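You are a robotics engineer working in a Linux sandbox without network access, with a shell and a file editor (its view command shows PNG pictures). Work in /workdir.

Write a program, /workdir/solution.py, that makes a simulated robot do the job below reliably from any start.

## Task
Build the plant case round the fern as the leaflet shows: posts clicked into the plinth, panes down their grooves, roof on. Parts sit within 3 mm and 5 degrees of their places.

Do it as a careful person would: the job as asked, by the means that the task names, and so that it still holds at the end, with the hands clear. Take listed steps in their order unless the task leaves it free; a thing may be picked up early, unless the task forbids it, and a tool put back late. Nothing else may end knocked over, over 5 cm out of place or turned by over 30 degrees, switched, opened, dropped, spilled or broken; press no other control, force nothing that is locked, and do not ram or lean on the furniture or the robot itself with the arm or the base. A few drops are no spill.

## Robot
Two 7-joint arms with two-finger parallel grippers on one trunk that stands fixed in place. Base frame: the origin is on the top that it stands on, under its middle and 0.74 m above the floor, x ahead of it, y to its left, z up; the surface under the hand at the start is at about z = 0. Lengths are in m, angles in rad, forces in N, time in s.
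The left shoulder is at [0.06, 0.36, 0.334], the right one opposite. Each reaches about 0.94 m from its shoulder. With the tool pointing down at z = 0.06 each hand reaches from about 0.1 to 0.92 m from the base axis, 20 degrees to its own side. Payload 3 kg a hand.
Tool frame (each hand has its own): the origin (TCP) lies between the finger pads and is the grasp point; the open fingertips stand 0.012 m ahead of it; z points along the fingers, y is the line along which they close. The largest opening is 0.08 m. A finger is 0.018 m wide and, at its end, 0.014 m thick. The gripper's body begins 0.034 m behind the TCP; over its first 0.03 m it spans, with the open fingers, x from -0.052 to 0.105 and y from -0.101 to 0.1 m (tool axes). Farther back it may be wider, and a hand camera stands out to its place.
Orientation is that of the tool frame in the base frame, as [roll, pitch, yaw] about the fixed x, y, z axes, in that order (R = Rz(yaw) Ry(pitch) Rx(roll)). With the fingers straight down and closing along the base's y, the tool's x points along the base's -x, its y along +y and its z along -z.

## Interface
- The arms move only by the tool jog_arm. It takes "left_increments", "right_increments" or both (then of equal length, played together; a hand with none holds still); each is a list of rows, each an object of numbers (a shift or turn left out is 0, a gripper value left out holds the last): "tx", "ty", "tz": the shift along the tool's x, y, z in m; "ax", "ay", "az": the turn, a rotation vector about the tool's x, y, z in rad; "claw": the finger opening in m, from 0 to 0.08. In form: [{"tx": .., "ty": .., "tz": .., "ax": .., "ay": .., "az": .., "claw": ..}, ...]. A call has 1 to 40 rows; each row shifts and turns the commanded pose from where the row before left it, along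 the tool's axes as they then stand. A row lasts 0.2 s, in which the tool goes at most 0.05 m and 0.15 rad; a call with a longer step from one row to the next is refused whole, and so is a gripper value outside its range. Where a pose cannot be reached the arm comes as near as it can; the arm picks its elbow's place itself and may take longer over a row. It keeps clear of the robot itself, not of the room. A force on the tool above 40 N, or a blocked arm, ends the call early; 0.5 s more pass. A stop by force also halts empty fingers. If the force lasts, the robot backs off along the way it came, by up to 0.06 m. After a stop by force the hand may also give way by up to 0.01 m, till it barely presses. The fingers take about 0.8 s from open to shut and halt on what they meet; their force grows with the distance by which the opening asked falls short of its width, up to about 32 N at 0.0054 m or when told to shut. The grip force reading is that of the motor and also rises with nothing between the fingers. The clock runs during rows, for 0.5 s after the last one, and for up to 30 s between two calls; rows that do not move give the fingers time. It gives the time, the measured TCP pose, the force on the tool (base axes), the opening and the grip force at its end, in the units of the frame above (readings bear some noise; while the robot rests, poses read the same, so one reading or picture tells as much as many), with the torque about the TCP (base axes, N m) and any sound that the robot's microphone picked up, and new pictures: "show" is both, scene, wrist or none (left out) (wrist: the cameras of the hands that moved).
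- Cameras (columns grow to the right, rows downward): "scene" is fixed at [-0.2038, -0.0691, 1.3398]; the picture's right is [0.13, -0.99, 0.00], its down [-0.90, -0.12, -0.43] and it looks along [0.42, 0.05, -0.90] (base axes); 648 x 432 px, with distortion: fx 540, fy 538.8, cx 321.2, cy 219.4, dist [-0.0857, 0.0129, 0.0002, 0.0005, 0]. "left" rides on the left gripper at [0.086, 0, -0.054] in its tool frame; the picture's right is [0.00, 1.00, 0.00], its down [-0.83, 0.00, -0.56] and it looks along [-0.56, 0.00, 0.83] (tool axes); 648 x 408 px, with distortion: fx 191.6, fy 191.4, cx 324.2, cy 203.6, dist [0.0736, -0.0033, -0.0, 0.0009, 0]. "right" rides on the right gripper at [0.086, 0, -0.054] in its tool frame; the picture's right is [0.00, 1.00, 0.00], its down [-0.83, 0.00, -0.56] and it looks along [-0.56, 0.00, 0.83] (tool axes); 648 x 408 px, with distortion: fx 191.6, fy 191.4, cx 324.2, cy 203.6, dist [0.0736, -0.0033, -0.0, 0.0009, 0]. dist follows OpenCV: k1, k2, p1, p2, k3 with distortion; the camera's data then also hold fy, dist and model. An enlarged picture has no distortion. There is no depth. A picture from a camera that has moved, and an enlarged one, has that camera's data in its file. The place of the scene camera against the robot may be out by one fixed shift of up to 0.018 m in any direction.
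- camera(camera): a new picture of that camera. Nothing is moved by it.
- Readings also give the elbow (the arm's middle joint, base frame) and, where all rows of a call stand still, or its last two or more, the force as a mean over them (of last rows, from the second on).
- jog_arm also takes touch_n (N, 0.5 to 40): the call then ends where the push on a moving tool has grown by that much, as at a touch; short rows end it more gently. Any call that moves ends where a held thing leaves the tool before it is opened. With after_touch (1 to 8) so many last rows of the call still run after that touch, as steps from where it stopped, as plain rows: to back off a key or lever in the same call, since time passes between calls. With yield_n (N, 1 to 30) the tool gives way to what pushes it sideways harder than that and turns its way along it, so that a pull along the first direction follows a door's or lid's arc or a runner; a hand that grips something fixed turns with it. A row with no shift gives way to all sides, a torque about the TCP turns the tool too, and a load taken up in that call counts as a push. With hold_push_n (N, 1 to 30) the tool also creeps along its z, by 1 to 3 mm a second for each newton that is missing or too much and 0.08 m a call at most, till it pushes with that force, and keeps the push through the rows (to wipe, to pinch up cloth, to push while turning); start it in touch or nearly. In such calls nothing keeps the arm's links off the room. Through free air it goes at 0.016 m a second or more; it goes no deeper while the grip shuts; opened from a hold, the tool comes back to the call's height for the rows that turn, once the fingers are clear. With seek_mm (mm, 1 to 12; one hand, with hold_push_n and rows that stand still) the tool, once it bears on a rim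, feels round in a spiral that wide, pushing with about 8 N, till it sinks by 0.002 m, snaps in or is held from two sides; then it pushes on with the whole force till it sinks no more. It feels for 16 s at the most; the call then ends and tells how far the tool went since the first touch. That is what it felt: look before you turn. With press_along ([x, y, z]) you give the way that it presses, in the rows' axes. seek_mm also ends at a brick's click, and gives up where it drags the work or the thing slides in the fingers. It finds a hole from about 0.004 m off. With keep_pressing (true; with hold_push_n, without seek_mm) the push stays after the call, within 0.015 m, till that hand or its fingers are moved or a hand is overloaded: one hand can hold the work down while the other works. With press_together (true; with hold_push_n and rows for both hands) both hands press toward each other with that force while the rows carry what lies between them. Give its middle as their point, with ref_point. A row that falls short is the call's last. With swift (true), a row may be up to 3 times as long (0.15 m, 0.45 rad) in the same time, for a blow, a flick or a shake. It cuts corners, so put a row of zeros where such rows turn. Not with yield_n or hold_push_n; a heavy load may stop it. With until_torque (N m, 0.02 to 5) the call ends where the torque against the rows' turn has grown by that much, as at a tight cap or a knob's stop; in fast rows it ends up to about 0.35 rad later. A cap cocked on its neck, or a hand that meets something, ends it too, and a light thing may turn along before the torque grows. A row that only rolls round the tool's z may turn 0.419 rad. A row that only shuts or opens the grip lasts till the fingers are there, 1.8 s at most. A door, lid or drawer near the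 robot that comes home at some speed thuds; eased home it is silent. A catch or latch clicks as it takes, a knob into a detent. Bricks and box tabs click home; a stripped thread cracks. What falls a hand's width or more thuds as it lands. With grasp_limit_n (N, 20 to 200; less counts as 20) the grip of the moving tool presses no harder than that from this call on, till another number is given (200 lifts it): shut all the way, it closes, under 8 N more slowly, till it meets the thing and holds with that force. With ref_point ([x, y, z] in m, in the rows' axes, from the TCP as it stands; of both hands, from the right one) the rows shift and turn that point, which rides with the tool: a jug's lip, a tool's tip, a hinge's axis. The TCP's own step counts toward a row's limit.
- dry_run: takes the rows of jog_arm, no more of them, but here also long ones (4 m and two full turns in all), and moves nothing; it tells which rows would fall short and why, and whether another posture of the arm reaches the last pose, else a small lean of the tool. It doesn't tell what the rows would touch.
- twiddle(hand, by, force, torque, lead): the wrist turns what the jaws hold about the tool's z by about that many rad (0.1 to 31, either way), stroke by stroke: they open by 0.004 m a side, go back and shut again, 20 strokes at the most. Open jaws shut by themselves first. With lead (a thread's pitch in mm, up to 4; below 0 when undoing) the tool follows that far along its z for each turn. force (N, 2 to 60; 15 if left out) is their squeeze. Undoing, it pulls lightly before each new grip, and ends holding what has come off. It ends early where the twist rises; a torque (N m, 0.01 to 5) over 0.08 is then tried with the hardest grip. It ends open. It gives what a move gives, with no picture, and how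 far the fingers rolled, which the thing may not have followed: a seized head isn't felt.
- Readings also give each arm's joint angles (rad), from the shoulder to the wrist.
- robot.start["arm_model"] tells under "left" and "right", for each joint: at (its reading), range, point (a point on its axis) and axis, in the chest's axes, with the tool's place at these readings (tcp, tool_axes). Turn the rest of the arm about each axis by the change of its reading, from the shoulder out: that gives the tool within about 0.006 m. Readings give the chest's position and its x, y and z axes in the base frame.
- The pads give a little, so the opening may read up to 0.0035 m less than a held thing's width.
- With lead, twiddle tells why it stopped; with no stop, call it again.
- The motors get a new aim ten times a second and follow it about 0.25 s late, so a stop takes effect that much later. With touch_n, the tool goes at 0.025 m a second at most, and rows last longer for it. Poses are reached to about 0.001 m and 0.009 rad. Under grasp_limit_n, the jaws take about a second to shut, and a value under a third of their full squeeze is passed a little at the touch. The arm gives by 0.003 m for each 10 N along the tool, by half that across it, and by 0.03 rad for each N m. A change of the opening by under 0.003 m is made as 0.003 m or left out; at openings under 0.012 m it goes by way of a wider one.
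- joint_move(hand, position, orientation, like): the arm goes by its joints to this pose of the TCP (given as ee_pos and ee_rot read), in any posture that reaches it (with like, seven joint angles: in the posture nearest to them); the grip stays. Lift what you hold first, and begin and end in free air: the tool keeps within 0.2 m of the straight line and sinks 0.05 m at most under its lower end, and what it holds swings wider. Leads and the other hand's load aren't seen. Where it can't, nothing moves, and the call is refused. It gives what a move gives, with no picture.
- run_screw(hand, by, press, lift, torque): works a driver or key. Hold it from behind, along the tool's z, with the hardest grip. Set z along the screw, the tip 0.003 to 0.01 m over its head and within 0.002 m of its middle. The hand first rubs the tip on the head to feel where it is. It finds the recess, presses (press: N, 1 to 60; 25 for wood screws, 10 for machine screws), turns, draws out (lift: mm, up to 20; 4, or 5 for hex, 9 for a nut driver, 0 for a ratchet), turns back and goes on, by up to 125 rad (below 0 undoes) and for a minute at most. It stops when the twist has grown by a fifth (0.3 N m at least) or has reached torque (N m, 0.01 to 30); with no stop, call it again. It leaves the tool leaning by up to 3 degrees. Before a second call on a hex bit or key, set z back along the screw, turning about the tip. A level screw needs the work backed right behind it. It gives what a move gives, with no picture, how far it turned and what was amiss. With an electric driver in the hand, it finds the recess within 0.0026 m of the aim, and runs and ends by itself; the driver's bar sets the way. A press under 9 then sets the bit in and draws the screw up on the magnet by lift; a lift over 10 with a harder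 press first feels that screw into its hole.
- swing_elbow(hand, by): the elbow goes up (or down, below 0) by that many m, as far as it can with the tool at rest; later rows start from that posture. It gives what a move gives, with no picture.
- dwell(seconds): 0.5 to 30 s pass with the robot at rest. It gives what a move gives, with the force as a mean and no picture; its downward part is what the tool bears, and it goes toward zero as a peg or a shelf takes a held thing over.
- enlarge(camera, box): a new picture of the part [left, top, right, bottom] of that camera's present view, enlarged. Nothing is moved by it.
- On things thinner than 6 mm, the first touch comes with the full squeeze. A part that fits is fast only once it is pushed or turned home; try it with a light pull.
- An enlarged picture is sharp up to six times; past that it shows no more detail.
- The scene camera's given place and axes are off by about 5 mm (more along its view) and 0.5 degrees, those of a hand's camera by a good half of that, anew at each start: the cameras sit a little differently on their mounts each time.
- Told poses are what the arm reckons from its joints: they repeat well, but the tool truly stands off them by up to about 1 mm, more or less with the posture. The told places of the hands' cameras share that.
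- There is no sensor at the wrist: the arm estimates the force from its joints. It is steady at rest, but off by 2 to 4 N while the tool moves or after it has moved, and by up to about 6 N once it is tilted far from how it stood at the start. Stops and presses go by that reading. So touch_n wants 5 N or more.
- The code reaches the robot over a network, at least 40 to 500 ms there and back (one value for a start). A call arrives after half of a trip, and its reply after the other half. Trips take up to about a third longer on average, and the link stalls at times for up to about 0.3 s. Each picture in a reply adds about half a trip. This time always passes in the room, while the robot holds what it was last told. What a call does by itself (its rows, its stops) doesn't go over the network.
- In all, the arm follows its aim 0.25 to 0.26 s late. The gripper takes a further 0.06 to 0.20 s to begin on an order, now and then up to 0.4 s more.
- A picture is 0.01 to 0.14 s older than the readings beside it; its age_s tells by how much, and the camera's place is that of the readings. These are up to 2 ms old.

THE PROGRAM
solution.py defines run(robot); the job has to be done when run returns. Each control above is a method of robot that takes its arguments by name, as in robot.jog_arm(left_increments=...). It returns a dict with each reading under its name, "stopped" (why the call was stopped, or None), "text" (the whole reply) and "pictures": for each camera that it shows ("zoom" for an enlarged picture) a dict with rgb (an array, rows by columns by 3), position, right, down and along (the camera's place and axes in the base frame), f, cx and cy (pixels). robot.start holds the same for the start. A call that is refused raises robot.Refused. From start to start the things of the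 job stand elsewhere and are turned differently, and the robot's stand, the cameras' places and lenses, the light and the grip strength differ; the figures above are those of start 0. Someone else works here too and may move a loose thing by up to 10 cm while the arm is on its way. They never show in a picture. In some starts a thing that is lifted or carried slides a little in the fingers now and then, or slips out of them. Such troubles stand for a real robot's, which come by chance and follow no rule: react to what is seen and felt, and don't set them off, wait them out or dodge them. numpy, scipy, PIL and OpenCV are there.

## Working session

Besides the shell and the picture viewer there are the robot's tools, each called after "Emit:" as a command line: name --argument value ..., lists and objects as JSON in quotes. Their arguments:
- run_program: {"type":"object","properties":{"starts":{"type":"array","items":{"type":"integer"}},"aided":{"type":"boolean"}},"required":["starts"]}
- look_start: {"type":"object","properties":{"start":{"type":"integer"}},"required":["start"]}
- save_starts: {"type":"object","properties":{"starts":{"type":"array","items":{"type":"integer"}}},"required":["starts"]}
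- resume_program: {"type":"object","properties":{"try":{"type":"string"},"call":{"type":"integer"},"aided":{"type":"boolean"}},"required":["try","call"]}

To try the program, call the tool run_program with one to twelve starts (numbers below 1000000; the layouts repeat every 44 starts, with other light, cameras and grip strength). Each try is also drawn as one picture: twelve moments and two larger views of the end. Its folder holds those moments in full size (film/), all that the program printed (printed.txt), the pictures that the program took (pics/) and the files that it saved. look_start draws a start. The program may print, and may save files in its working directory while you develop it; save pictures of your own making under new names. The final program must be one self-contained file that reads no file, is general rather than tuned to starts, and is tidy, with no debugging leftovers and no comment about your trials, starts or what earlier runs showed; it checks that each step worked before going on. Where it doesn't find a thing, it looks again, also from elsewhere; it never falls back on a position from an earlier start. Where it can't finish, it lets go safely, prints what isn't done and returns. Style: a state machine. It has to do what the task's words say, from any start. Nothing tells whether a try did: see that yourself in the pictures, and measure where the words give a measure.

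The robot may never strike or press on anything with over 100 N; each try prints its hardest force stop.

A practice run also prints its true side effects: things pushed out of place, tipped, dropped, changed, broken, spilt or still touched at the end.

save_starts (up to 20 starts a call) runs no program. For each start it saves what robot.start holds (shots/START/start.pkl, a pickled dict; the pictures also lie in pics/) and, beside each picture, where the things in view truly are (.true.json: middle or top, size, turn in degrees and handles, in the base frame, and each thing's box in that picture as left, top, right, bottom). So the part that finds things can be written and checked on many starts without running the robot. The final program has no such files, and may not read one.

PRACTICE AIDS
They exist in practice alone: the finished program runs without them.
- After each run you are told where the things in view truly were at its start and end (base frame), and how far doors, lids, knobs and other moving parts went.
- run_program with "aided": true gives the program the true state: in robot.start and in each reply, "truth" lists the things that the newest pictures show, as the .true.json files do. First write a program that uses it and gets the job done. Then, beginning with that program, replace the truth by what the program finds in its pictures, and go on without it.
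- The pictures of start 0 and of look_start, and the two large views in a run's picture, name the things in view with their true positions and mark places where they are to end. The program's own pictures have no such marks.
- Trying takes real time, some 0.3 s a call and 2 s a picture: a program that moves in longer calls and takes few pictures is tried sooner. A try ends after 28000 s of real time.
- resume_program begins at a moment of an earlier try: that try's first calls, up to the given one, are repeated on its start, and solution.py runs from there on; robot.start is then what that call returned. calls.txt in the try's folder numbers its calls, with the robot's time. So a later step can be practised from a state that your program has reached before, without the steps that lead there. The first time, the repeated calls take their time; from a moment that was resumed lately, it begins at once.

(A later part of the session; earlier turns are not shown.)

```bash
cd /workdir && wc -l dev/*.py && cat dev/m0_head.py
```

```text
   69 dev/base.py
   35 dev/ex1.py
   27 dev/ex2.py
   57 dev/ex3.py
   26 dev/ex4.py
   43 dev/ex5.py
   59 dev/ex6.py
   42 dev/ex7.py
   32 dev/ex8.py
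   42 dev/exjob.py
   23 dev/fake.py
   27 dev/kin0.py
   77 dev/m0_head.py
  277 dev/m1_motion.py
  348 dev/m2_vision.py
  127 dev/m2b_find.py
   19 dev/rec.py
   51 dev/vt.py
 1381 total
"""Builds the plant case round the fern: fern, four posts, long panes, short panes, roof."""
import cv2
import numpy as np
from scipy.spatial.transform import Rotation

UP = np.array([0.0, 0.0, 1.0])
EX, EY, EZ = np.eye(3)
DEG = np.pi / 180


class Trouble(Exception):
    """A step did not work; the state machine looks again and tries anew."""


# ---------------------------------------------------------------- frames

def turn(vector):
    return Rotation.from_rotvec(vector).as_matrix()


def turn_of(matrix):
    return Rotation.from_matrix(matrix).as_rotvec()


def frame(position=(0, 0, 0), rotation=np.eye(3)):
    out = np.eye(4)
    out[:3, :3], out[:3, 3] = rotation, position
    return out


def upright(position, yaw=0.0):
    return frame(position, turn(UP * yaw))


def shifted(pose, by):
    return frame(pose[:3, 3] + by, pose[:3, :3])


def carry(pose, points):
    return np.asarray(points) @ pose[:3, :3].T + pose[:3, 3]


def inverse(pose):
    return frame(-pose[:3, :3].T @ pose[:3, 3], pose[:3, :3].T)


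def between(a, b, share):
    spin = turn_of(b[:3, :3] @ a[:3, :3].T)
    return frame(a[:3, 3] + share * (b[:3, 3] - a[:3, 3]), turn(spin * share) @ a[:3, :3])


def gap(a, b):
    """Distance and angle between two poses."""
    return np.linalg.norm(a[:3, 3] - b[:3, 3]), np.linalg.norm(turn_of(a[:3, :3] @ b[:3, :3].T))


def yaw_of(pose):
    return np.arctan2(pose[1, 0], pose[0, 0])


def lean_of(pose):
    return np.arccos(np.clip(pose[2, 2], -1, 1))


def unit(vector):
    return vector / np.linalg.norm(vector, axis=-1, keepdims=True)


def wrap(angle, period=2 * np.pi):
    return (angle + period / 2) % period - period / 2


def hand_down(position, yaw=0.0, tilt=0.0):
    """Fingers down, closing along y turned by yaw; a tilt lifts the camera's side."""
    return frame(position, turn(UP * yaw) @ np.diag([-1.0, 1.0, -1.0]) @ turn(EY * tilt))
```

```bash
cd /workdir && cat dev/m1_motion.py
```

```text
# ---------------------------------------------------------------- kinematics and planning

SIDE_LIMIT = 0.62       # the arms keep within this of the middle, on either side
FRONT_LIMIT = 0.68
JOINT_MARGIN = np.array([0.06, 0.06, 0.06, 0.03, 0.06, 0.06, 0.06])
HOME = np.array([0.0, -0.5, 0.0, 2.3, 0.0, 1.3, 0.0])
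PARKED = np.array([0.0, -0.7, 0.0, 1.7, 0.0, 1.5, 0.0])


def block(pose, half, top, bottom=0.0, radius=0.0):
    """An upright obstacle: a rectangle, rounded by a radius, between two heights."""
    return [pose[0, 3], pose[1, 3], yaw_of(pose), half[0], half[1], radius, bottom, top]


CAMERA_MAST = [block(frame(), (0.09, 0.035), 0.13), block(frame([-0.06, 0, 0]), (0.04, 0.015), 0.4),
               block(frame([-0.13, 0, 0]), (0.06, 0.015), 1.0), block(frame(), (0.2, 0.15), 1.4, 1.0)]


def block_distance(points, blocks):
    """Distance of points (..., 3) from the nearest of the blocks."""
    x, y, yaw, half_x, half_y, radius, bottom, top = np.array(blocks).T
    dx, dy, z = points[..., :1] - x, points[..., 1:2] - y, points[..., 2:]
    along = np.abs(dx * np.cos(yaw) + dy * np.sin(yaw)) - half_x
    across = np.abs(dy * np.cos(yaw) - dx * np.sin(yaw)) - half_y
    side = np.hypot(np.maximum(along, 0), np.maximum(across, 0)) - radius
    height = np.maximum(z - top, bottom - z)
    inside = np.minimum(np.maximum(side + np.minimum(np.maximum(along, across), 0), height), 0)
    return (np.hypot(np.maximum(side, 0), np.maximum(height, 0)) + inside).min(-1)


def hand_balls(opening):
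    """Balls (x, y, z, radius) in the tool frame that cover the gripper."""
    balls = [(0, y, z, 0.025) for y in np.linspace(-0.08, 0.08, 7) for z in (-0.056, -0.09, -0.125)]
    balls += [(x, y, -0.042, 0.009) for x in (-0.012, 0.012) for y in np.linspace(-0.094, 0.094, 11)]
    balls += [(0.086, 0, -0.06, 0.022), (0.05, 0, -0.08, 0.014), (-0.037, 0, -0.072, 0.025), (0, 0, -0.145, 0.048)]
    for side in (-1, 1):
        balls += [(0, side * (opening / 2 + 0.006), 0.003, 0.010), (0, side * (opening / 2 + 0.015), -0.02, 0.014)]
    return np.array(balls)


class Chain:
    """Kinematics of one arm, for many postures at once."""

    def __init__(self, start, hand):
        model = start["arm_model"][hand]
        chest = frame(start["chest position"], np.array(start["chest axes"]).T)
        self.zero = np.array(model["at"])
        self.low, self.high = np.array(model["range"]).T + [JOINT_MARGIN, -JOINT_MARGIN]
        self.points = carry(chest, model["point"])
        self.axes = unit(np.array(model["axis"]) @ chest[:3, :3].T)
        self.tool = frame(carry(chest, model["tcp"]), turn(turn_of(chest[:3, :3] @ np.array(model["tool_axes"]).T)))
        self.skew = np.array([np.cross(np.eye(3), axis) for axis in self.axes])
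        shoulder, _, upper, elbow, wrist, _, flange = self.points
        forearm = self.axes[4] * np.sign(self.axes[4] @ (wrist - elbow))
        balls = [(2, shoulder + share * (upper - shoulder), 0.065) for share in (0.55, 0.8)]
        balls += [(2, elbow + side * 0.05 * self.axes[3], 0.07) for side in (-1, 1)]
        balls += [(4, wrist - back * forearm, 0.065) for back in (0.36, 0.28, 0.2)]
        balls += [(4, wrist - back * forearm + side * 0.06 * self.axes[5], 0.055)
                  for back in (0.12, 0.0) for side in (-1, 1)]
        balls += [(5, wrist, 0.06), (5, flange, 0.06), (5, flange - 0.035 * self.tool[:3, 2], 0.05)]
        self.ball_link, self.ball_at, self.ball_radius = (np.array(column) for column in zip(*balls))
        self.column = block(frame(shoulder), (0, 0), shoulder[2] + 0.07, radius=0.08)

    def links(self, q):
        """How each link is turned and shifted against the model's own posture."""
        rot, shift = np.eye(3)[None], np.zeros((1, 3))
        rots, shifts = [], []
        for k, skew in enumerate(self.skew):
            angle = (q[:, k] - self.zero[k])[:, None, None]
            joint = np.eye(3) + np.sin(angle) * skew + (1 - np.cos(angle)) * (skew @ skew)
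            shift = shift + (rot @ (self.points[k] - joint @ self.points[k])[..., None])[..., 0]
            rot = rot @ joint
            rots.append(rot)
            shifts.append(shift)
        return np.stack(rots, 1), np.stack(shifts, 1)

    def forward(self, q):
        """Tool poses and Jacobians."""
        rots, shifts = self.links(q)
        poses = np.tile(np.eye(4), (len(q), 1, 1))
        poses[:, :3, :3] = rots[:, 6] @ self.tool[:3, :3]
        poses[:, :3, 3] = rots[:, 6] @ self.tool[:3, 3] + shifts[:, 6]
        axes = (rots @ self.axes[..., None])[..., 0]
        levers = poses[:, None, :3, 3] - (rots @ self.points[..., None])[..., 0] - shifts
        return poses, np.concatenate([np.cross(axes, levers), axes], 2).transpose(0, 2, 1)

    def pose(self, q):
        return self.forward(q[None])[0][0]

    def solve(self, q, goals, rounds, bounded=True):
        """Least joint motion from q to the goals: the postures, and which of them got there."""
        q = q.copy()
        for _ in range(rounds + 1):
            poses, jacobian = self.forward(q)
            error = np.hstack([goals[..., :3, 3] - poses[:, :3, 3],
                               turn_of(goals[..., :3, :3] @ poses[:, :3, :3].transpose(0, 2, 1))])
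            step = self.least_step(jacobian, error)
            if bounded:
                free = ~(((q <= self.low) & (step < 0)) | ((q >= self.high) & (step > 0)))
                step = self.least_step(jacobian * free[:, None], error)
            q += step / np.maximum(1, np.abs(step).max(1, keepdims=True) / 0.5)
            if bounded:
                q = np.clip(q, self.low, self.high)
        return q, np.linalg.norm(error, axis=1) < 1e-3

    @staticmethod
    def least_step(jacobian, error):
        transposed = jacobian.transpose(0, 2, 1)
        return (transposed @ np.linalg.solve(jacobian @ transposed + 1e-4 * np.eye(6), error[..., None]))[..., 0]

    def balls(self, q, on_tool):
        """Middles (postures, balls, 3) and radii of the arm's balls, then of those on the tool."""
        link = np.r_[self.ball_link, np.full(len(on_tool), 6)]
        at = np.vstack([self.ball_at, carry(self.tool, on_tool[:, :3])])
        rots, shifts = self.links(q)
        return (rots[:, link] @ at[..., None])[..., 0] + shifts[:, link], np.r_[self.ball_radius, on_tool[:, 3]]

    def slack(self, q):
        return np.minimum(q - self.low, self.high - q)


class Arm:
    """One arm: its readings, its planned ways through the room, and its grip."""

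    def __init__(self, job, hand):
        self.job, self.hand = job, hand
        self.chain = Chain(job.reply, hand)
        self.load = np.zeros((0, 4))
        self.random = np.random.default_rng(0)

    @property
    def pose(self):
        reply = self.job.reply
        return frame(reply[self.hand + "_ee_pos"], Rotation.from_euler("xyz", reply[self.hand + "_ee_rot"]).as_matrix())

    @property
    def posture(self):
        return np.array(self.job.reply[self.hand + "_joint angles"])

    @property
    def opening(self):
        return self.job.reply[self.hand + "_opening"]

    @property
    def force(self):
        reply = self.job.reply
        return np.array(reply.get(self.hand + "_mean force", reply[self.hand + "_contact_force"]))

    def clearance(self, q, blocks, opening=None, load=None):
        """For each posture, the least free space round the arm, the hand and what it holds."""
        other = self.job.other(self)
        tool = np.vstack([hand_balls(self.opening if opening is None else opening), self.load if load is None else load])
        at, radius = self.chain.balls(q, tool)
        links = len(self.chain.ball_link)
        free = np.minimum(block_distance(at, blocks + CAMERA_MAST + [other.chain.column]), at[..., 2])
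        free = np.minimum(free, np.minimum(SIDE_LIMIT + self.outward(at[..., 1]), FRONT_LIMIT - at[..., 0]))
        free[:, 7:] = np.minimum(free[:, 7:], block_distance(at[:, 7:], [self.chain.column]))
        free -= radius
        free[:, :links] -= 0.01
        their_at, their_radius = other.chain.balls(other.posture[None], hand_balls(0.08)[[1, 10, 19, -8]] + [0, 0, 0, 0.04])
        coarse = np.r_[np.arange(links), links + np.array([1, 10, 19, 43]), len(radius) - 1]
        apart = np.linalg.norm(at[:, coarse, None] - their_at, axis=-1) - radius[coarse, None] - their_radius
        folded = np.linalg.norm(at[:, coarse[11:], None] - at[:, None, :2], axis=-1) - radius[coarse[11:], None] - radius[:2]
        return np.minimum(free.min(1), np.minimum(apart.min((1, 2)) - 0.03, folded.min((1, 2))))

    @staticmethod
    def outward(y):
        """The wall stands on the right; the left has a little more room."""
        return np.minimum(y, 0.1 - y)

    def postures(self, ways, blocks, opening=None, load=None, near=None, tries=24):
        """For each way (tool poses joined by straight moves): the cost and the best posture at its last pose."""
        count = len(ways)
        seeds = HOME + self.random.normal(size=(count, tries, 7)) * [0.6, 0.4, 0.8, 0.3, 1.0, 0.4, 1.5]
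        near = self.posture if near is None else near
        seeds[:, 0] = near
        owner = np.repeat(np.arange(count), tries)
        q, good = self.chain.solve(np.clip(seeds.reshape(-1, 7), self.chain.low, self.chain.high),
                                   np.array([way[0] for way in ways])[owner], 30)
        q, owner = q[good], owner[good]
        strain, free = np.zeros(len(q)), np.ones(len(q))
        stages = [(0, 0.0)] + [(leg, share) for leg in range(1, len(ways[0])) for share in (0.25, 0.5, 0.75, 1.0)]
        for leg, share in stages:
            if not len(q):
                break
            if leg:
                goals = np.array([between(way[leg - 1], way[leg], share) for way in ways])
                q, good = self.chain.solve(q, goals[owner], 3, bounded=False)
                free[~good] = -1
            slack = self.chain.slack(q)
            strain = np.maximum(strain, (np.maximum(0, 1 - slack / [0.4, 0.3, 0.4, 0.15, 0.4, 0.3, 0.4]) ** 2).sum(1))
            free = np.minimum(free, self.clearance(q, blocks, opening, load))
            keep = (free > 0.002) & (slack.min(1) > -0.005)
            q, owner, strain, free = q[keep], owner[keep], strain[keep], free[keep]
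        cost = (1.5 * strain + 3 * np.maximum(0, 1 - free / 0.025) ** 2 + 0.15 * np.linalg.norm(q - near, axis=1)
                + 0.3 * np.linalg.norm((q - HOME)[:, [0, 2, 4]], axis=1))
        costs, best = np.full(count, np.inf), np.zeros((count, 7))
        for k in np.argsort(-cost):
            costs[owner[k]], best[owner[k]] = cost[k], q[k]
        return costs, best

    def choose(self, ways, blocks, extra=0.0, **how):
        """The cheapest of the ways: its index and the posture at its last pose."""
        for tries in (24, 96):
            costs, best = self.postures(ways, blocks, tries=tries, **how)
            k = int(np.argmin(costs + extra))
            if np.isfinite(costs[k]):
                return k, best[k]
        raise Trouble("the %s arm has no free posture for this" % self.hand)

    def route(self, goal, blocks):
        """Postures to go through, straight in the joints, that keep the arm and its load clear."""
        start = self.posture
        ends = self.clearance(np.array([start, goal]), blocks)

        def free(a, b, need_a, need_b):
            share = np.linspace(0, 1, int(np.abs(b - a).max() / 0.05) + 3)
            need = np.minimum(0.02, np.minimum(need_a + 0.1 * share, need_b + 0.1 * (1 - share)))
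            return all((self.clearance(a + share[part, None] * (b - a), blocks) > need[part]).all()
                       for part in (slice(2, None, 5), slice(None)) if len(share[part]))

        need = np.minimum(ends, 0.02) - 0.003
        if free(start, goal, *need):
            return [goal]
        for spread in (0.15, 0.3, 0.5, 0.8):
            vias = start + self.random.uniform(0.15, 0.85, (120, 1)) * (goal - start)
            vias += self.random.normal(size=vias.shape) * spread + np.array([0, -0.7, 0, -0.7, 0, 0.3, 0]) * spread
            vias = np.clip(vias, self.chain.low + 0.1, self.chain.high - 0.1)
            vias = vias[self.clearance(vias, blocks) > 0.03]
            length = np.linalg.norm(vias - start, axis=1) + np.linalg.norm(vias - goal, axis=1)
            for via in vias[np.argsort(length)[:40]]:
                if free(start, via, need[0], 0.02) and free(via, goal, 0.02, need[1]):
                    return [via, goal]
        raise Trouble("the %s arm has no free way" % self.hand)

    def travel(self, goal, blocks):
        """Goes to a posture along a checked route, in pieces in which the tool keeps near a straight line."""
        for end in self.route(goal, blocks):
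            start = self.posture
            pieces = 1
            while not self.nearly_straight(start, end, pieces):
                pieces += 1
            for k in range(1, pieces + 1):
                q = start + (end - start) * k / pieces
                pose = self.chain.pose(q)
                self.job.call("joint_move", hand=self.hand, position=pose[:3, 3].tolist(), like=q.tolist(),
                              orientation=Rotation.from_matrix(pose[:3, :3]).as_euler("xyz").tolist())
                if self.job.reply["stopped"] or gap(self.pose, pose)[0] > 0.01:
                    raise Trouble("the %s arm was stopped on its way" % self.hand)

    def nearly_straight(self, start, end, pieces):
        share = np.linspace(0, 1, 2 * pieces + 1)[:, None]
        path = self.chain.forward(start + share * (end - start))[0][:, :3, 3]
        bulge = path[1::2] - (path[:-1:2] + path[2::2]) / 2
        return np.linalg.norm(bulge, axis=1).max() < 0.12 and bulge[:, 2].min() > -0.03

    def jog(self, rows, **how):
        return self.job.call("jog_arm", **{self.hand + "_increments": rows}, **how)

    def move(self, goal, step=0.03, claw=None, **how):
        """Moves the tool straight to a pose; tells whether something stopped it."""
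        pose = self.pose
        distance, angle = gap(pose, goal)
        count = int(min(40, max(1, np.ceil(distance / step), np.ceil(angle / 0.1))))
        rows = []
        for k in range(count):
            change = inverse(between(pose, goal, k / count)) @ between(pose, goal, (k + 1) / count)
            rows.append(dict(zip(("tx", "ty", "tz", "ax", "ay", "az"), np.r_[change[:3, 3], turn_of(change[:3, :3])].tolist())))
        if claw is not None:
            rows[0]["claw"] = claw
        return bool(self.jog(rows, **how)["stopped"])

    def grip(self, opening, limit=200):
        self.jog([{"claw": float(opening)}], grasp_limit_n=limit)
        return self.opening
```

```bash
cd /workdir && cat dev/m2_vision.py
```

```text
# ---------------------------------------------------------------- shapes

class Shape:
    """What a thing looks like: straight edges, round sides, and the convex solids that hide what is behind them."""

    def __init__(self):
        self.edges, self.rounds, self.solids = np.zeros((0, 2, 3)), [], []

    def line(self, points):
        points = np.array(points, float)
        self.edges = np.vstack([self.edges, np.stack([points[:-1], points[1:]], 1)])

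    def square(self, x, y, half_x, half_y, z):
        self.line([(x + a * half_x, y + b * half_y, z) for a, b in CORNERS + CORNERS[:1]])

    def circle(self, radius, z):
        angle = np.linspace(0, 2 * np.pi, 37)
        self.line(np.c_[radius * np.cos(angle), radius * np.sin(angle), np.full(37, z)])

    def box(self, x, y, half_x, half_y, bottom, top, edges=True):
        self.solids.append((np.vstack([np.eye(3), -np.eye(3)]),
                            np.array([x + half_x, y + half_y, top, half_x - x, half_y - y, -bottom])))
        if edges:
            self.square(x, y, half_x, half_y, bottom)
            self.square(x, y, half_x, half_y, top)
            for a, b in CORNERS:
                self.line([(x + a * half_x, y + b * half_y, z) for z in (bottom, top)])

    def drum(self, bottom, low_radius, top, high_radius, edges=True):
        angle = np.arange(16) * np.pi / 8
        slope = (high_radius - low_radius) / (top - bottom)
        self.solids.append((np.vstack([np.c_[np.cos(angle), np.sin(angle), np.full(16, -slope)], EZ, -EZ]),
                            np.r_[np.full(16, 0.98 * low_radius - slope * bottom), top, -bottom]))
        if edges:
            self.circle(low_radius, bottom)
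            self.circle(high_radius, top)
            self.rod(EZ * bottom, EZ * top, low_radius, high_radius)

    def rod(self, a, b, radius_a, radius_b):
        self.rounds.append((np.array(a), np.array(b), radius_a, radius_b))

    def outline(self, eye):
        """All edges, with the outlines that the round sides have from there."""
        edges = [self.edges]
        for a, b, radius_a, radius_b in self.rounds:
            axis = unit(b - a)
            height = (eye - a) @ axis
            out = eye - a - height * axis
            cosine = (radius_a + (radius_b - radius_a) * height / np.linalg.norm(b - a)) / np.linalg.norm(out)
            for side in (-1, 1) if abs(cosine) < 0.95 else ():
                radial = cosine * unit(out) + side * np.sqrt(1 - cosine ** 2) * np.cross(axis, unit(out))
                edges.append([[a + radius_a * radial, b + radius_b * radial]])
        return np.vstack(edges)

    def hides(self, eye, points):
        hidden = np.zeros(len(points), bool)
        for normals, offsets in self.solids:
            room, rate = offsets - 0.0003 - points @ normals.T, (eye - points) @ normals.T + 1e-12
            cut = room / rate
            hidden |= np.where(rate < 0, cut, 0).max(1) < np.where(rate > 0, cut, 1).min(1)
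        return hidden


CORNERS = [(1, 1), (-1, 1), (-1, -1), (1, -1)]
PLINTH_HALF, PLINTH_TOP, RING_TOP = (0.0966, 0.0766), 0.022, 0.0296
SOCKET = np.array([0.08, 0.06])
POST_HEIGHT, PEG_HEIGHT, PANE_HEIGHT = 0.150, 0.015, 0.131
ROOF_HALF = (0.094, 0.074)


def plinth_shape():
    shape = Shape()
    shape.box(0, 0, *PLINTH_HALF, 0, PLINTH_TOP - 0.0002)
    for corner in CORNERS:
        shape.square(*SOCKET * corner, 0.0062, 0.0062, PLINTH_TOP)
    for radius in (0.0254, 0.0292):
        shape.circle(radius, RING_TOP)
    return shape


def fern_shape():
    shape = Shape()
    shape.drum(0, 0.0235, 0.036, 0.026)
    shape.drum(0.036, 0.0275, 0.049, 0.0275)
    shape.drum(0.06, 0.018, 0.098, 0.02, edges=False)
    return shape


def post_shape():
    shape = Shape()
    shape.box(0, 0, 0.0055, 0.0055, 0, PEG_HEIGHT)
    shape.box(0, 0, 0.0045, 0.0045, PEG_HEIGHT, POST_HEIGHT)
    for a, b in CORNERS:
        shape.box(0.006 * a, 0.006 * b, 0.003, 0.003, PEG_HEIGHT, POST_HEIGHT)
    return shape


def pane_shape(half):
    shape = Shape()
    shape.box(0, 0, half - 0.006, 0.004, PANE_HEIGHT - 0.012, PANE_HEIGHT)
    for side in (-1, 1):
        shape.box(side * (half - 0.005), 0, 0.005, 0.002, 0, PANE_HEIGHT)
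    return shape


def roof_shape():
    shape = Shape()
    shape.box(0, 0, *ROOF_HALF, 0, 0.011)
    shape.square(0, 0, 0.072, 0.052, 0.011)
    for a, b in CORNERS:
        shape.rod((0.086 * a, 0.066 * b, 0.012), (0.03 * a, 0, 0.048), 0.002, 0.002)
    return shape


def gripper_shape(opening):
    shape = Shape()
    shape.box(0, 0, 0.023, 0.11, -0.15, -0.031, edges=False)
    for side in (-1, 1):
        shape.box(0, side * (opening / 2 + 0.007), 0.0115, 0.0085, -0.04, 0.0135, edges=False)
        shape.box(0, side * (opening / 2 + 0.014), 0.013, 0.012, -0.04, -0.006, edges=False)
        shape.box(0, side * (opening / 2 + 0.017), 0.013, 0.015, -0.04, -0.018, edges=False)
    return shape


class Body:
    """A shape at a pose: in the base frame, or in the tool's if it is held. Doubt: of the shift, then of the turn."""

    def __init__(self, shape, pose, doubt=None, held=False):
        self.shape, self.pose, self.doubt, self.held = shape, pose, doubt, held
        self.support = self.seen = 0.0


# ---------------------------------------------------------------- pictures

def nudge(change, pivot=np.zeros(3)):
    """The small motion (shift, turn) about a pivot, as a pose."""
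    rotation = turn(change[3:])
    return frame(change[:3] + pivot - rotation @ pivot, rotation)


def motion_rates(levers):
    """How points at these levers move with a small shift and turn: (points, 3, 6)."""
    return np.concatenate([np.tile(np.eye(3), (len(levers), 1, 1)),
                           np.cross(np.eye(3), levers[:, None]).transpose(0, 2, 1)], 2)


def pick_pixels(image, pixels):
    pixels = np.asarray(pixels, np.float32)
    return cv2.remap(image, pixels[..., 0], pixels[..., 1], cv2.INTER_LINEAR)


class View:
    """A picture of a hand's camera, with the tool's pose and opening at that time."""

    def __init__(self, picture, arm):
        self.rgb, self.arm = picture["rgb"].astype(np.float32), arm
        self.tool, self.gripper = arm.pose, gripper_shape(arm.opening)
        axes = np.array([picture["right"], picture["down"], picture["along"]]).T
        self.told = frame(picture["position"], turn(turn_of(axes)))
        self.focal = np.array([picture["f"], picture.get("fy") or picture["f"]])
        self.centre = np.array([picture["cx"], picture["cy"]]) - 0.5
        self.lens = np.zeros(5) if picture.get("dist") is None else np.array(picture["dist"])
        self.size = np.array(self.rgb.shape[1::-1])
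        smooth = cv2.GaussianBlur(self.rgb, (0, 0), 0.9)
        slope = cv2.Scharr(smooth, -1, 1, 0) / 32 + 1j * cv2.Scharr(smooth, -1, 0, 1) / 32
        double = (slope ** 2).mean(2)
        self.grain = 0.8 + 2.5 * np.sqrt(np.median(np.abs(double)))
        self.contrast = np.dstack([double.real, double.imag]).astype(np.float32)
        self.edginess = self.contrast / (np.abs(double) + (1.5 * self.grain) ** 2)[..., None].astype(np.float32)

    @property
    def camera(self):
        return self.told @ self.arm.mount

    def pixels(self, points):
        """Where points, given in the camera's frame, show in the picture."""
        x, y = np.moveaxis(points[..., :2] / np.maximum(points[..., 2:], 1e-3), -1, 0)
        k1, k2, p1, p2, k3 = self.lens
        square = np.minimum(x * x + y * y, 6)
        gain = 1 + square * (k1 + square * (k2 + square * k3))
        return np.stack([x * gain + 2 * p1 * x * y + p2 * (square + 2 * x * x),
                         y * gain + 2 * p2 * x * y + p1 * (square + 2 * y * y)], -1) * self.focal + self.centre

    def covers(self, pixels, margin=4):
        return ((pixels > margin) & (pixels < self.size - 1 - margin)).all(-1)


# ---------------------------------------------------------------- fitting shapes to pictures

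MOUNT_UNKNOWN = np.array([0.003] * 3 + [0.006] * 3)
MOUNT_KNOWN = np.array([0.0002] * 3 + [0.001] * 3)
STANCE_DOUBT = np.array([0.0005] * 3 + [0.001] * 3)


class Trace:
    """The visible edge points of one body in one view, and how they move with the unknowns of a fit."""

    def __init__(self, fit, view, body):
        self.view, self.body = view, body
        camera, pose = fit.camera(view), fit.placed(view, body)
        local = inverse(camera) @ pose
        edges = body.shape.outline(inverse(local)[:3, 3])
        ends = carry(local, edges)
        length = np.linalg.norm(np.diff(view.pixels(ends), axis=1)[:, 0], axis=1)
        counts = np.clip(length / 5, 1, 150).astype(int)
        edge = np.repeat(np.arange(len(edges)), counts)
        share = (np.arange(len(edge)) - np.repeat(np.cumsum(counts) - counts, counts) + 0.5) / counts[edge]
        points = ends[edge, 0] + share[:, None] * (ends[edge, 1] - ends[edge, 0])
        keep = view.covers(view.pixels(points)) & (points[:, 2] > 0.02)
        for shape, place in [(view.gripper, view.tool)] + [(b.shape, fit.placed(view, b)) for b in fit.bodies + fit.others]:
            back = inverse(place) @ camera
            keep[keep] = ~shape.hides(back[:3, 3], carry(back, points[keep]))
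        points, edge = points[keep], edge[keep]
        self.pixels = view.pixels(points)
        lens = np.stack([view.pixels(points + 1e-5 * axis) - self.pixels for axis in np.eye(3)], 2) / 1e-5
        along = (lens @ unit(ends[edge, 1] - ends[edge, 0])[..., None])[..., 0]
        self.normals = unit(along[:, ::-1] * [1, -1] + 1e-9)
        self.double = np.c_[self.normals[:, 0] ** 2 - self.normals[:, 1] ** 2, 2 * self.normals.prod(1)]
        self.scale = np.linalg.norm((self.normals[:, None] @ lens)[:, 0], axis=1)
        self.sigma = np.hypot(0.4, 0.00022 * self.scale)
        shown = np.bincount(edge, minlength=len(edges))[edge]
        self.weight = np.minimum(length / counts, 5)[edge] / 30 / np.sqrt(np.maximum(1, shown / 6))
        self.rates = np.zeros((len(points), 2, fit.state.size))
        self.rates[..., :6] = -lens @ motion_rates(points)
        parent = view.tool if body.held else np.eye(4)
        moved = [(fit.slot[body], parent, fit.pivot(body))]
        for slot, axes, pivot in moved + ([] if body.held else [(fit.slot[view], parent, view.tool[:3, 3])]):
            to_camera = inverse(camera) @ axes
            levers = carry(inverse(to_camera), points) - pivot
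            self.rates[..., 6 * slot:6 * slot + 6] = lens @ to_camera[:3, :3] @ motion_rates(levers)

    def scores(self, changes, blur):
        """How well the edges lie on the picture's after each of the changes."""
        some = slice(None, None, 1 + len(self.pixels) // 250)
        image = cv2.GaussianBlur(self.view.edginess, (0, 0), float(np.clip(blur * np.median(self.scale), 0.5, 12)))
        pixels = self.pixels[some] + np.moveaxis(self.rates[some] @ changes.T, 2, 0)
        return (pick_pixels(image, pixels) * self.double[some]).sum(2) @ self.weight[some] * some.step

    def match(self, change, reach):
        """For each point: the way along its normal to the nearest edge in the picture, and how sure that is."""
        steps = np.linspace(-1, 1, 25)[None] * (reach * self.sigma[:, None] + 0.8)
        start = self.pixels + self.rates @ change
        spots = start[:, None] + steps[..., None] * self.normals[:, None]
        power = (pick_pixels(self.view.contrast, spots) * self.double[:, None]).sum(2)
        strength = np.sqrt(np.maximum(power, 0))
        before, middle, after = strength[:, :-2], strength[:, 1:-1], strength[:, 2:]
        sure = middle ** 2 / (middle ** 2 + (1.5 * self.view.grain) ** 2) * ((middle > before) & (middle >= after))
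        best = np.argmax(sure * np.sqrt(middle) * np.exp(-2.5 * np.linspace(-1, 1, 25)[1:-1] ** 2), 1)
        rows = np.arange(len(best))
        a, b, c = before[rows, best], middle[rows, best], after[rows, best]
        fine = np.clip(0.5 * (a - c) / np.minimum(a - 2 * b + c, -1e-6), -0.5, 0.5) * (steps[:, 1] - steps[:, 0])
        return steps[rows, best + 1] + fine + ((start - self.pixels) * self.normals).sum(1), sure[rows, best]


class Fit:
    """Lays bodies onto the edges in views of one hand. The camera's mount and the arm's true stance give a little."""

    def __init__(self, views, bodies, others=(), mount_doubt=MOUNT_KNOWN):
        self.views, self.bodies, self.others = views, list(bodies), list(others)
        self.slot, doubts = {}, [mount_doubt]
        for k, view in enumerate(views):
            if k == 0 or gap(view.tool, views[k - 1].tool)[0] > 0.03:
                doubts.append(STANCE_DOUBT)
            self.slot[view] = len(doubts) - 1
        for body in self.bodies:
            self.slot[body] = len(doubts)
            doubts.append(np.maximum(body.doubt, 1e-6))
        self.doubt = np.concatenate(doubts)
        self.state = np.zeros(len(self.doubt))
        self.random = np.random.default_rng(0)

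    def part(self, key):
        return self.state.reshape(-1, 6)[self.slot[key]] if key in self.slot else np.zeros(6)

    @property
    def mount_change(self):
        return nudge(self.state[:6])

    def camera(self, view):
        return view.camera @ self.mount_change

    def pivot(self, body):
        middle = np.zeros(3) if body.held else carry(body.pose, body.shape.edges.mean((0, 1)))
        return middle + self.part(body)[:3]

    def own(self, body):
        return nudge(self.part(body), self.pivot(body) - self.part(body)[:3]) @ body.pose

    def placed(self, view, body):
        """The body's pose in the base frame, as the arm reckons it in this view."""
        return (view.tool if body.held else nudge(self.part(view), view.tool[:3, 3])) @ self.own(body)

    def traces(self):
        traces = [Trace(self, view, body) for view in self.views for body in self.bodies]
        return [trace for trace in traces if len(trace.pixels) > 3]

    def search(self, traces):
        """The change of the unknowns, within their doubts, that lays these traces best onto edges."""
        spread = np.median(np.concatenate([np.linalg.norm(t.rates * self.doubt, axis=(1, 2)) / t.scale for t in traces]))
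        best = np.zeros((1, len(self.doubt)))
        for width, keep in ((1.2, 24), (0.3, 8), (0.1, 1)):
            draws = self.random.normal(size=(2400 // len(best), len(best), len(self.doubt))) * width
            draws[0] = 0
            draws = (best + draws).reshape(-1, len(self.doubt))
            score = sum(trace.scores(draws * self.doubt, spread * width / 7) for trace in traces)
            best = draws[np.argsort(-score * np.exp(-0.002 * (draws ** 2).sum(1)))[:keep]]
        return best[0] * self.doubt

    def solve(self, traces, matches, change):
        """Robust least squares for the change of the unknowns."""
        rates = np.vstack([(t.normals[:, None] @ t.rates)[:, 0] / t.sigma[:, None] for t in traces]) * self.doubt
        wanted = np.concatenate([way / t.sigma for t, (way, _) in zip(traces, matches)])
        weight = np.concatenate([t.weight * sure for t, (_, sure) in zip(traces, matches)])
        miss = np.zeros(len(wanted)) if change is None else wanted
        for _ in range(6):
            weighted = rates.T * (weight / (1 + miss ** 2 / 2))
            normal = weighted @ rates + np.eye(len(self.doubt))
            step = np.linalg.solve(normal, weighted @ wanted - self.state / self.doubt)
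            miss = wanted - rates @ step
        self.state += step * self.doubt

    def run(self):
        """Moves the bodies to where the last view shows them, and notes how much of their edges was found."""
        traces = self.traces()
        if traces:
            groups = {}
            for trace in traces:
                groups.setdefault((trace.body, self.slot[trace.view]), []).append(trace)
            changes = {key: self.search(group) for key, group in groups.items()}
            self.solve(traces, [t.match(changes[t.body, self.slot[t.view]], 4) for t in traces], None)
        still = np.zeros(len(self.state))
        for reach in (5, 3.5, 3):
            traces = self.traces()
            if traces:
                self.solve(traces, [trace.match(still, reach) for trace in traces], still)
        traces = self.traces()
        poses = [self.own(body) if body.held else self.placed(self.views[-1], body) for body in self.bodies]
        for body, pose in zip(self.bodies, poses):
            found = body.seen = 0.0
            for trace in traces:
                if trace.body is body:
                    way, sure = trace.match(still, 3)
                    found += trace.weight @ (sure * np.exp(-(way / trace.sigma) ** 2 / 4))
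                    body.seen += trace.weight.sum()
            body.pose, body.support = pose, found / max(body.seen, 1.0)
        self.last = traces
        return self
```

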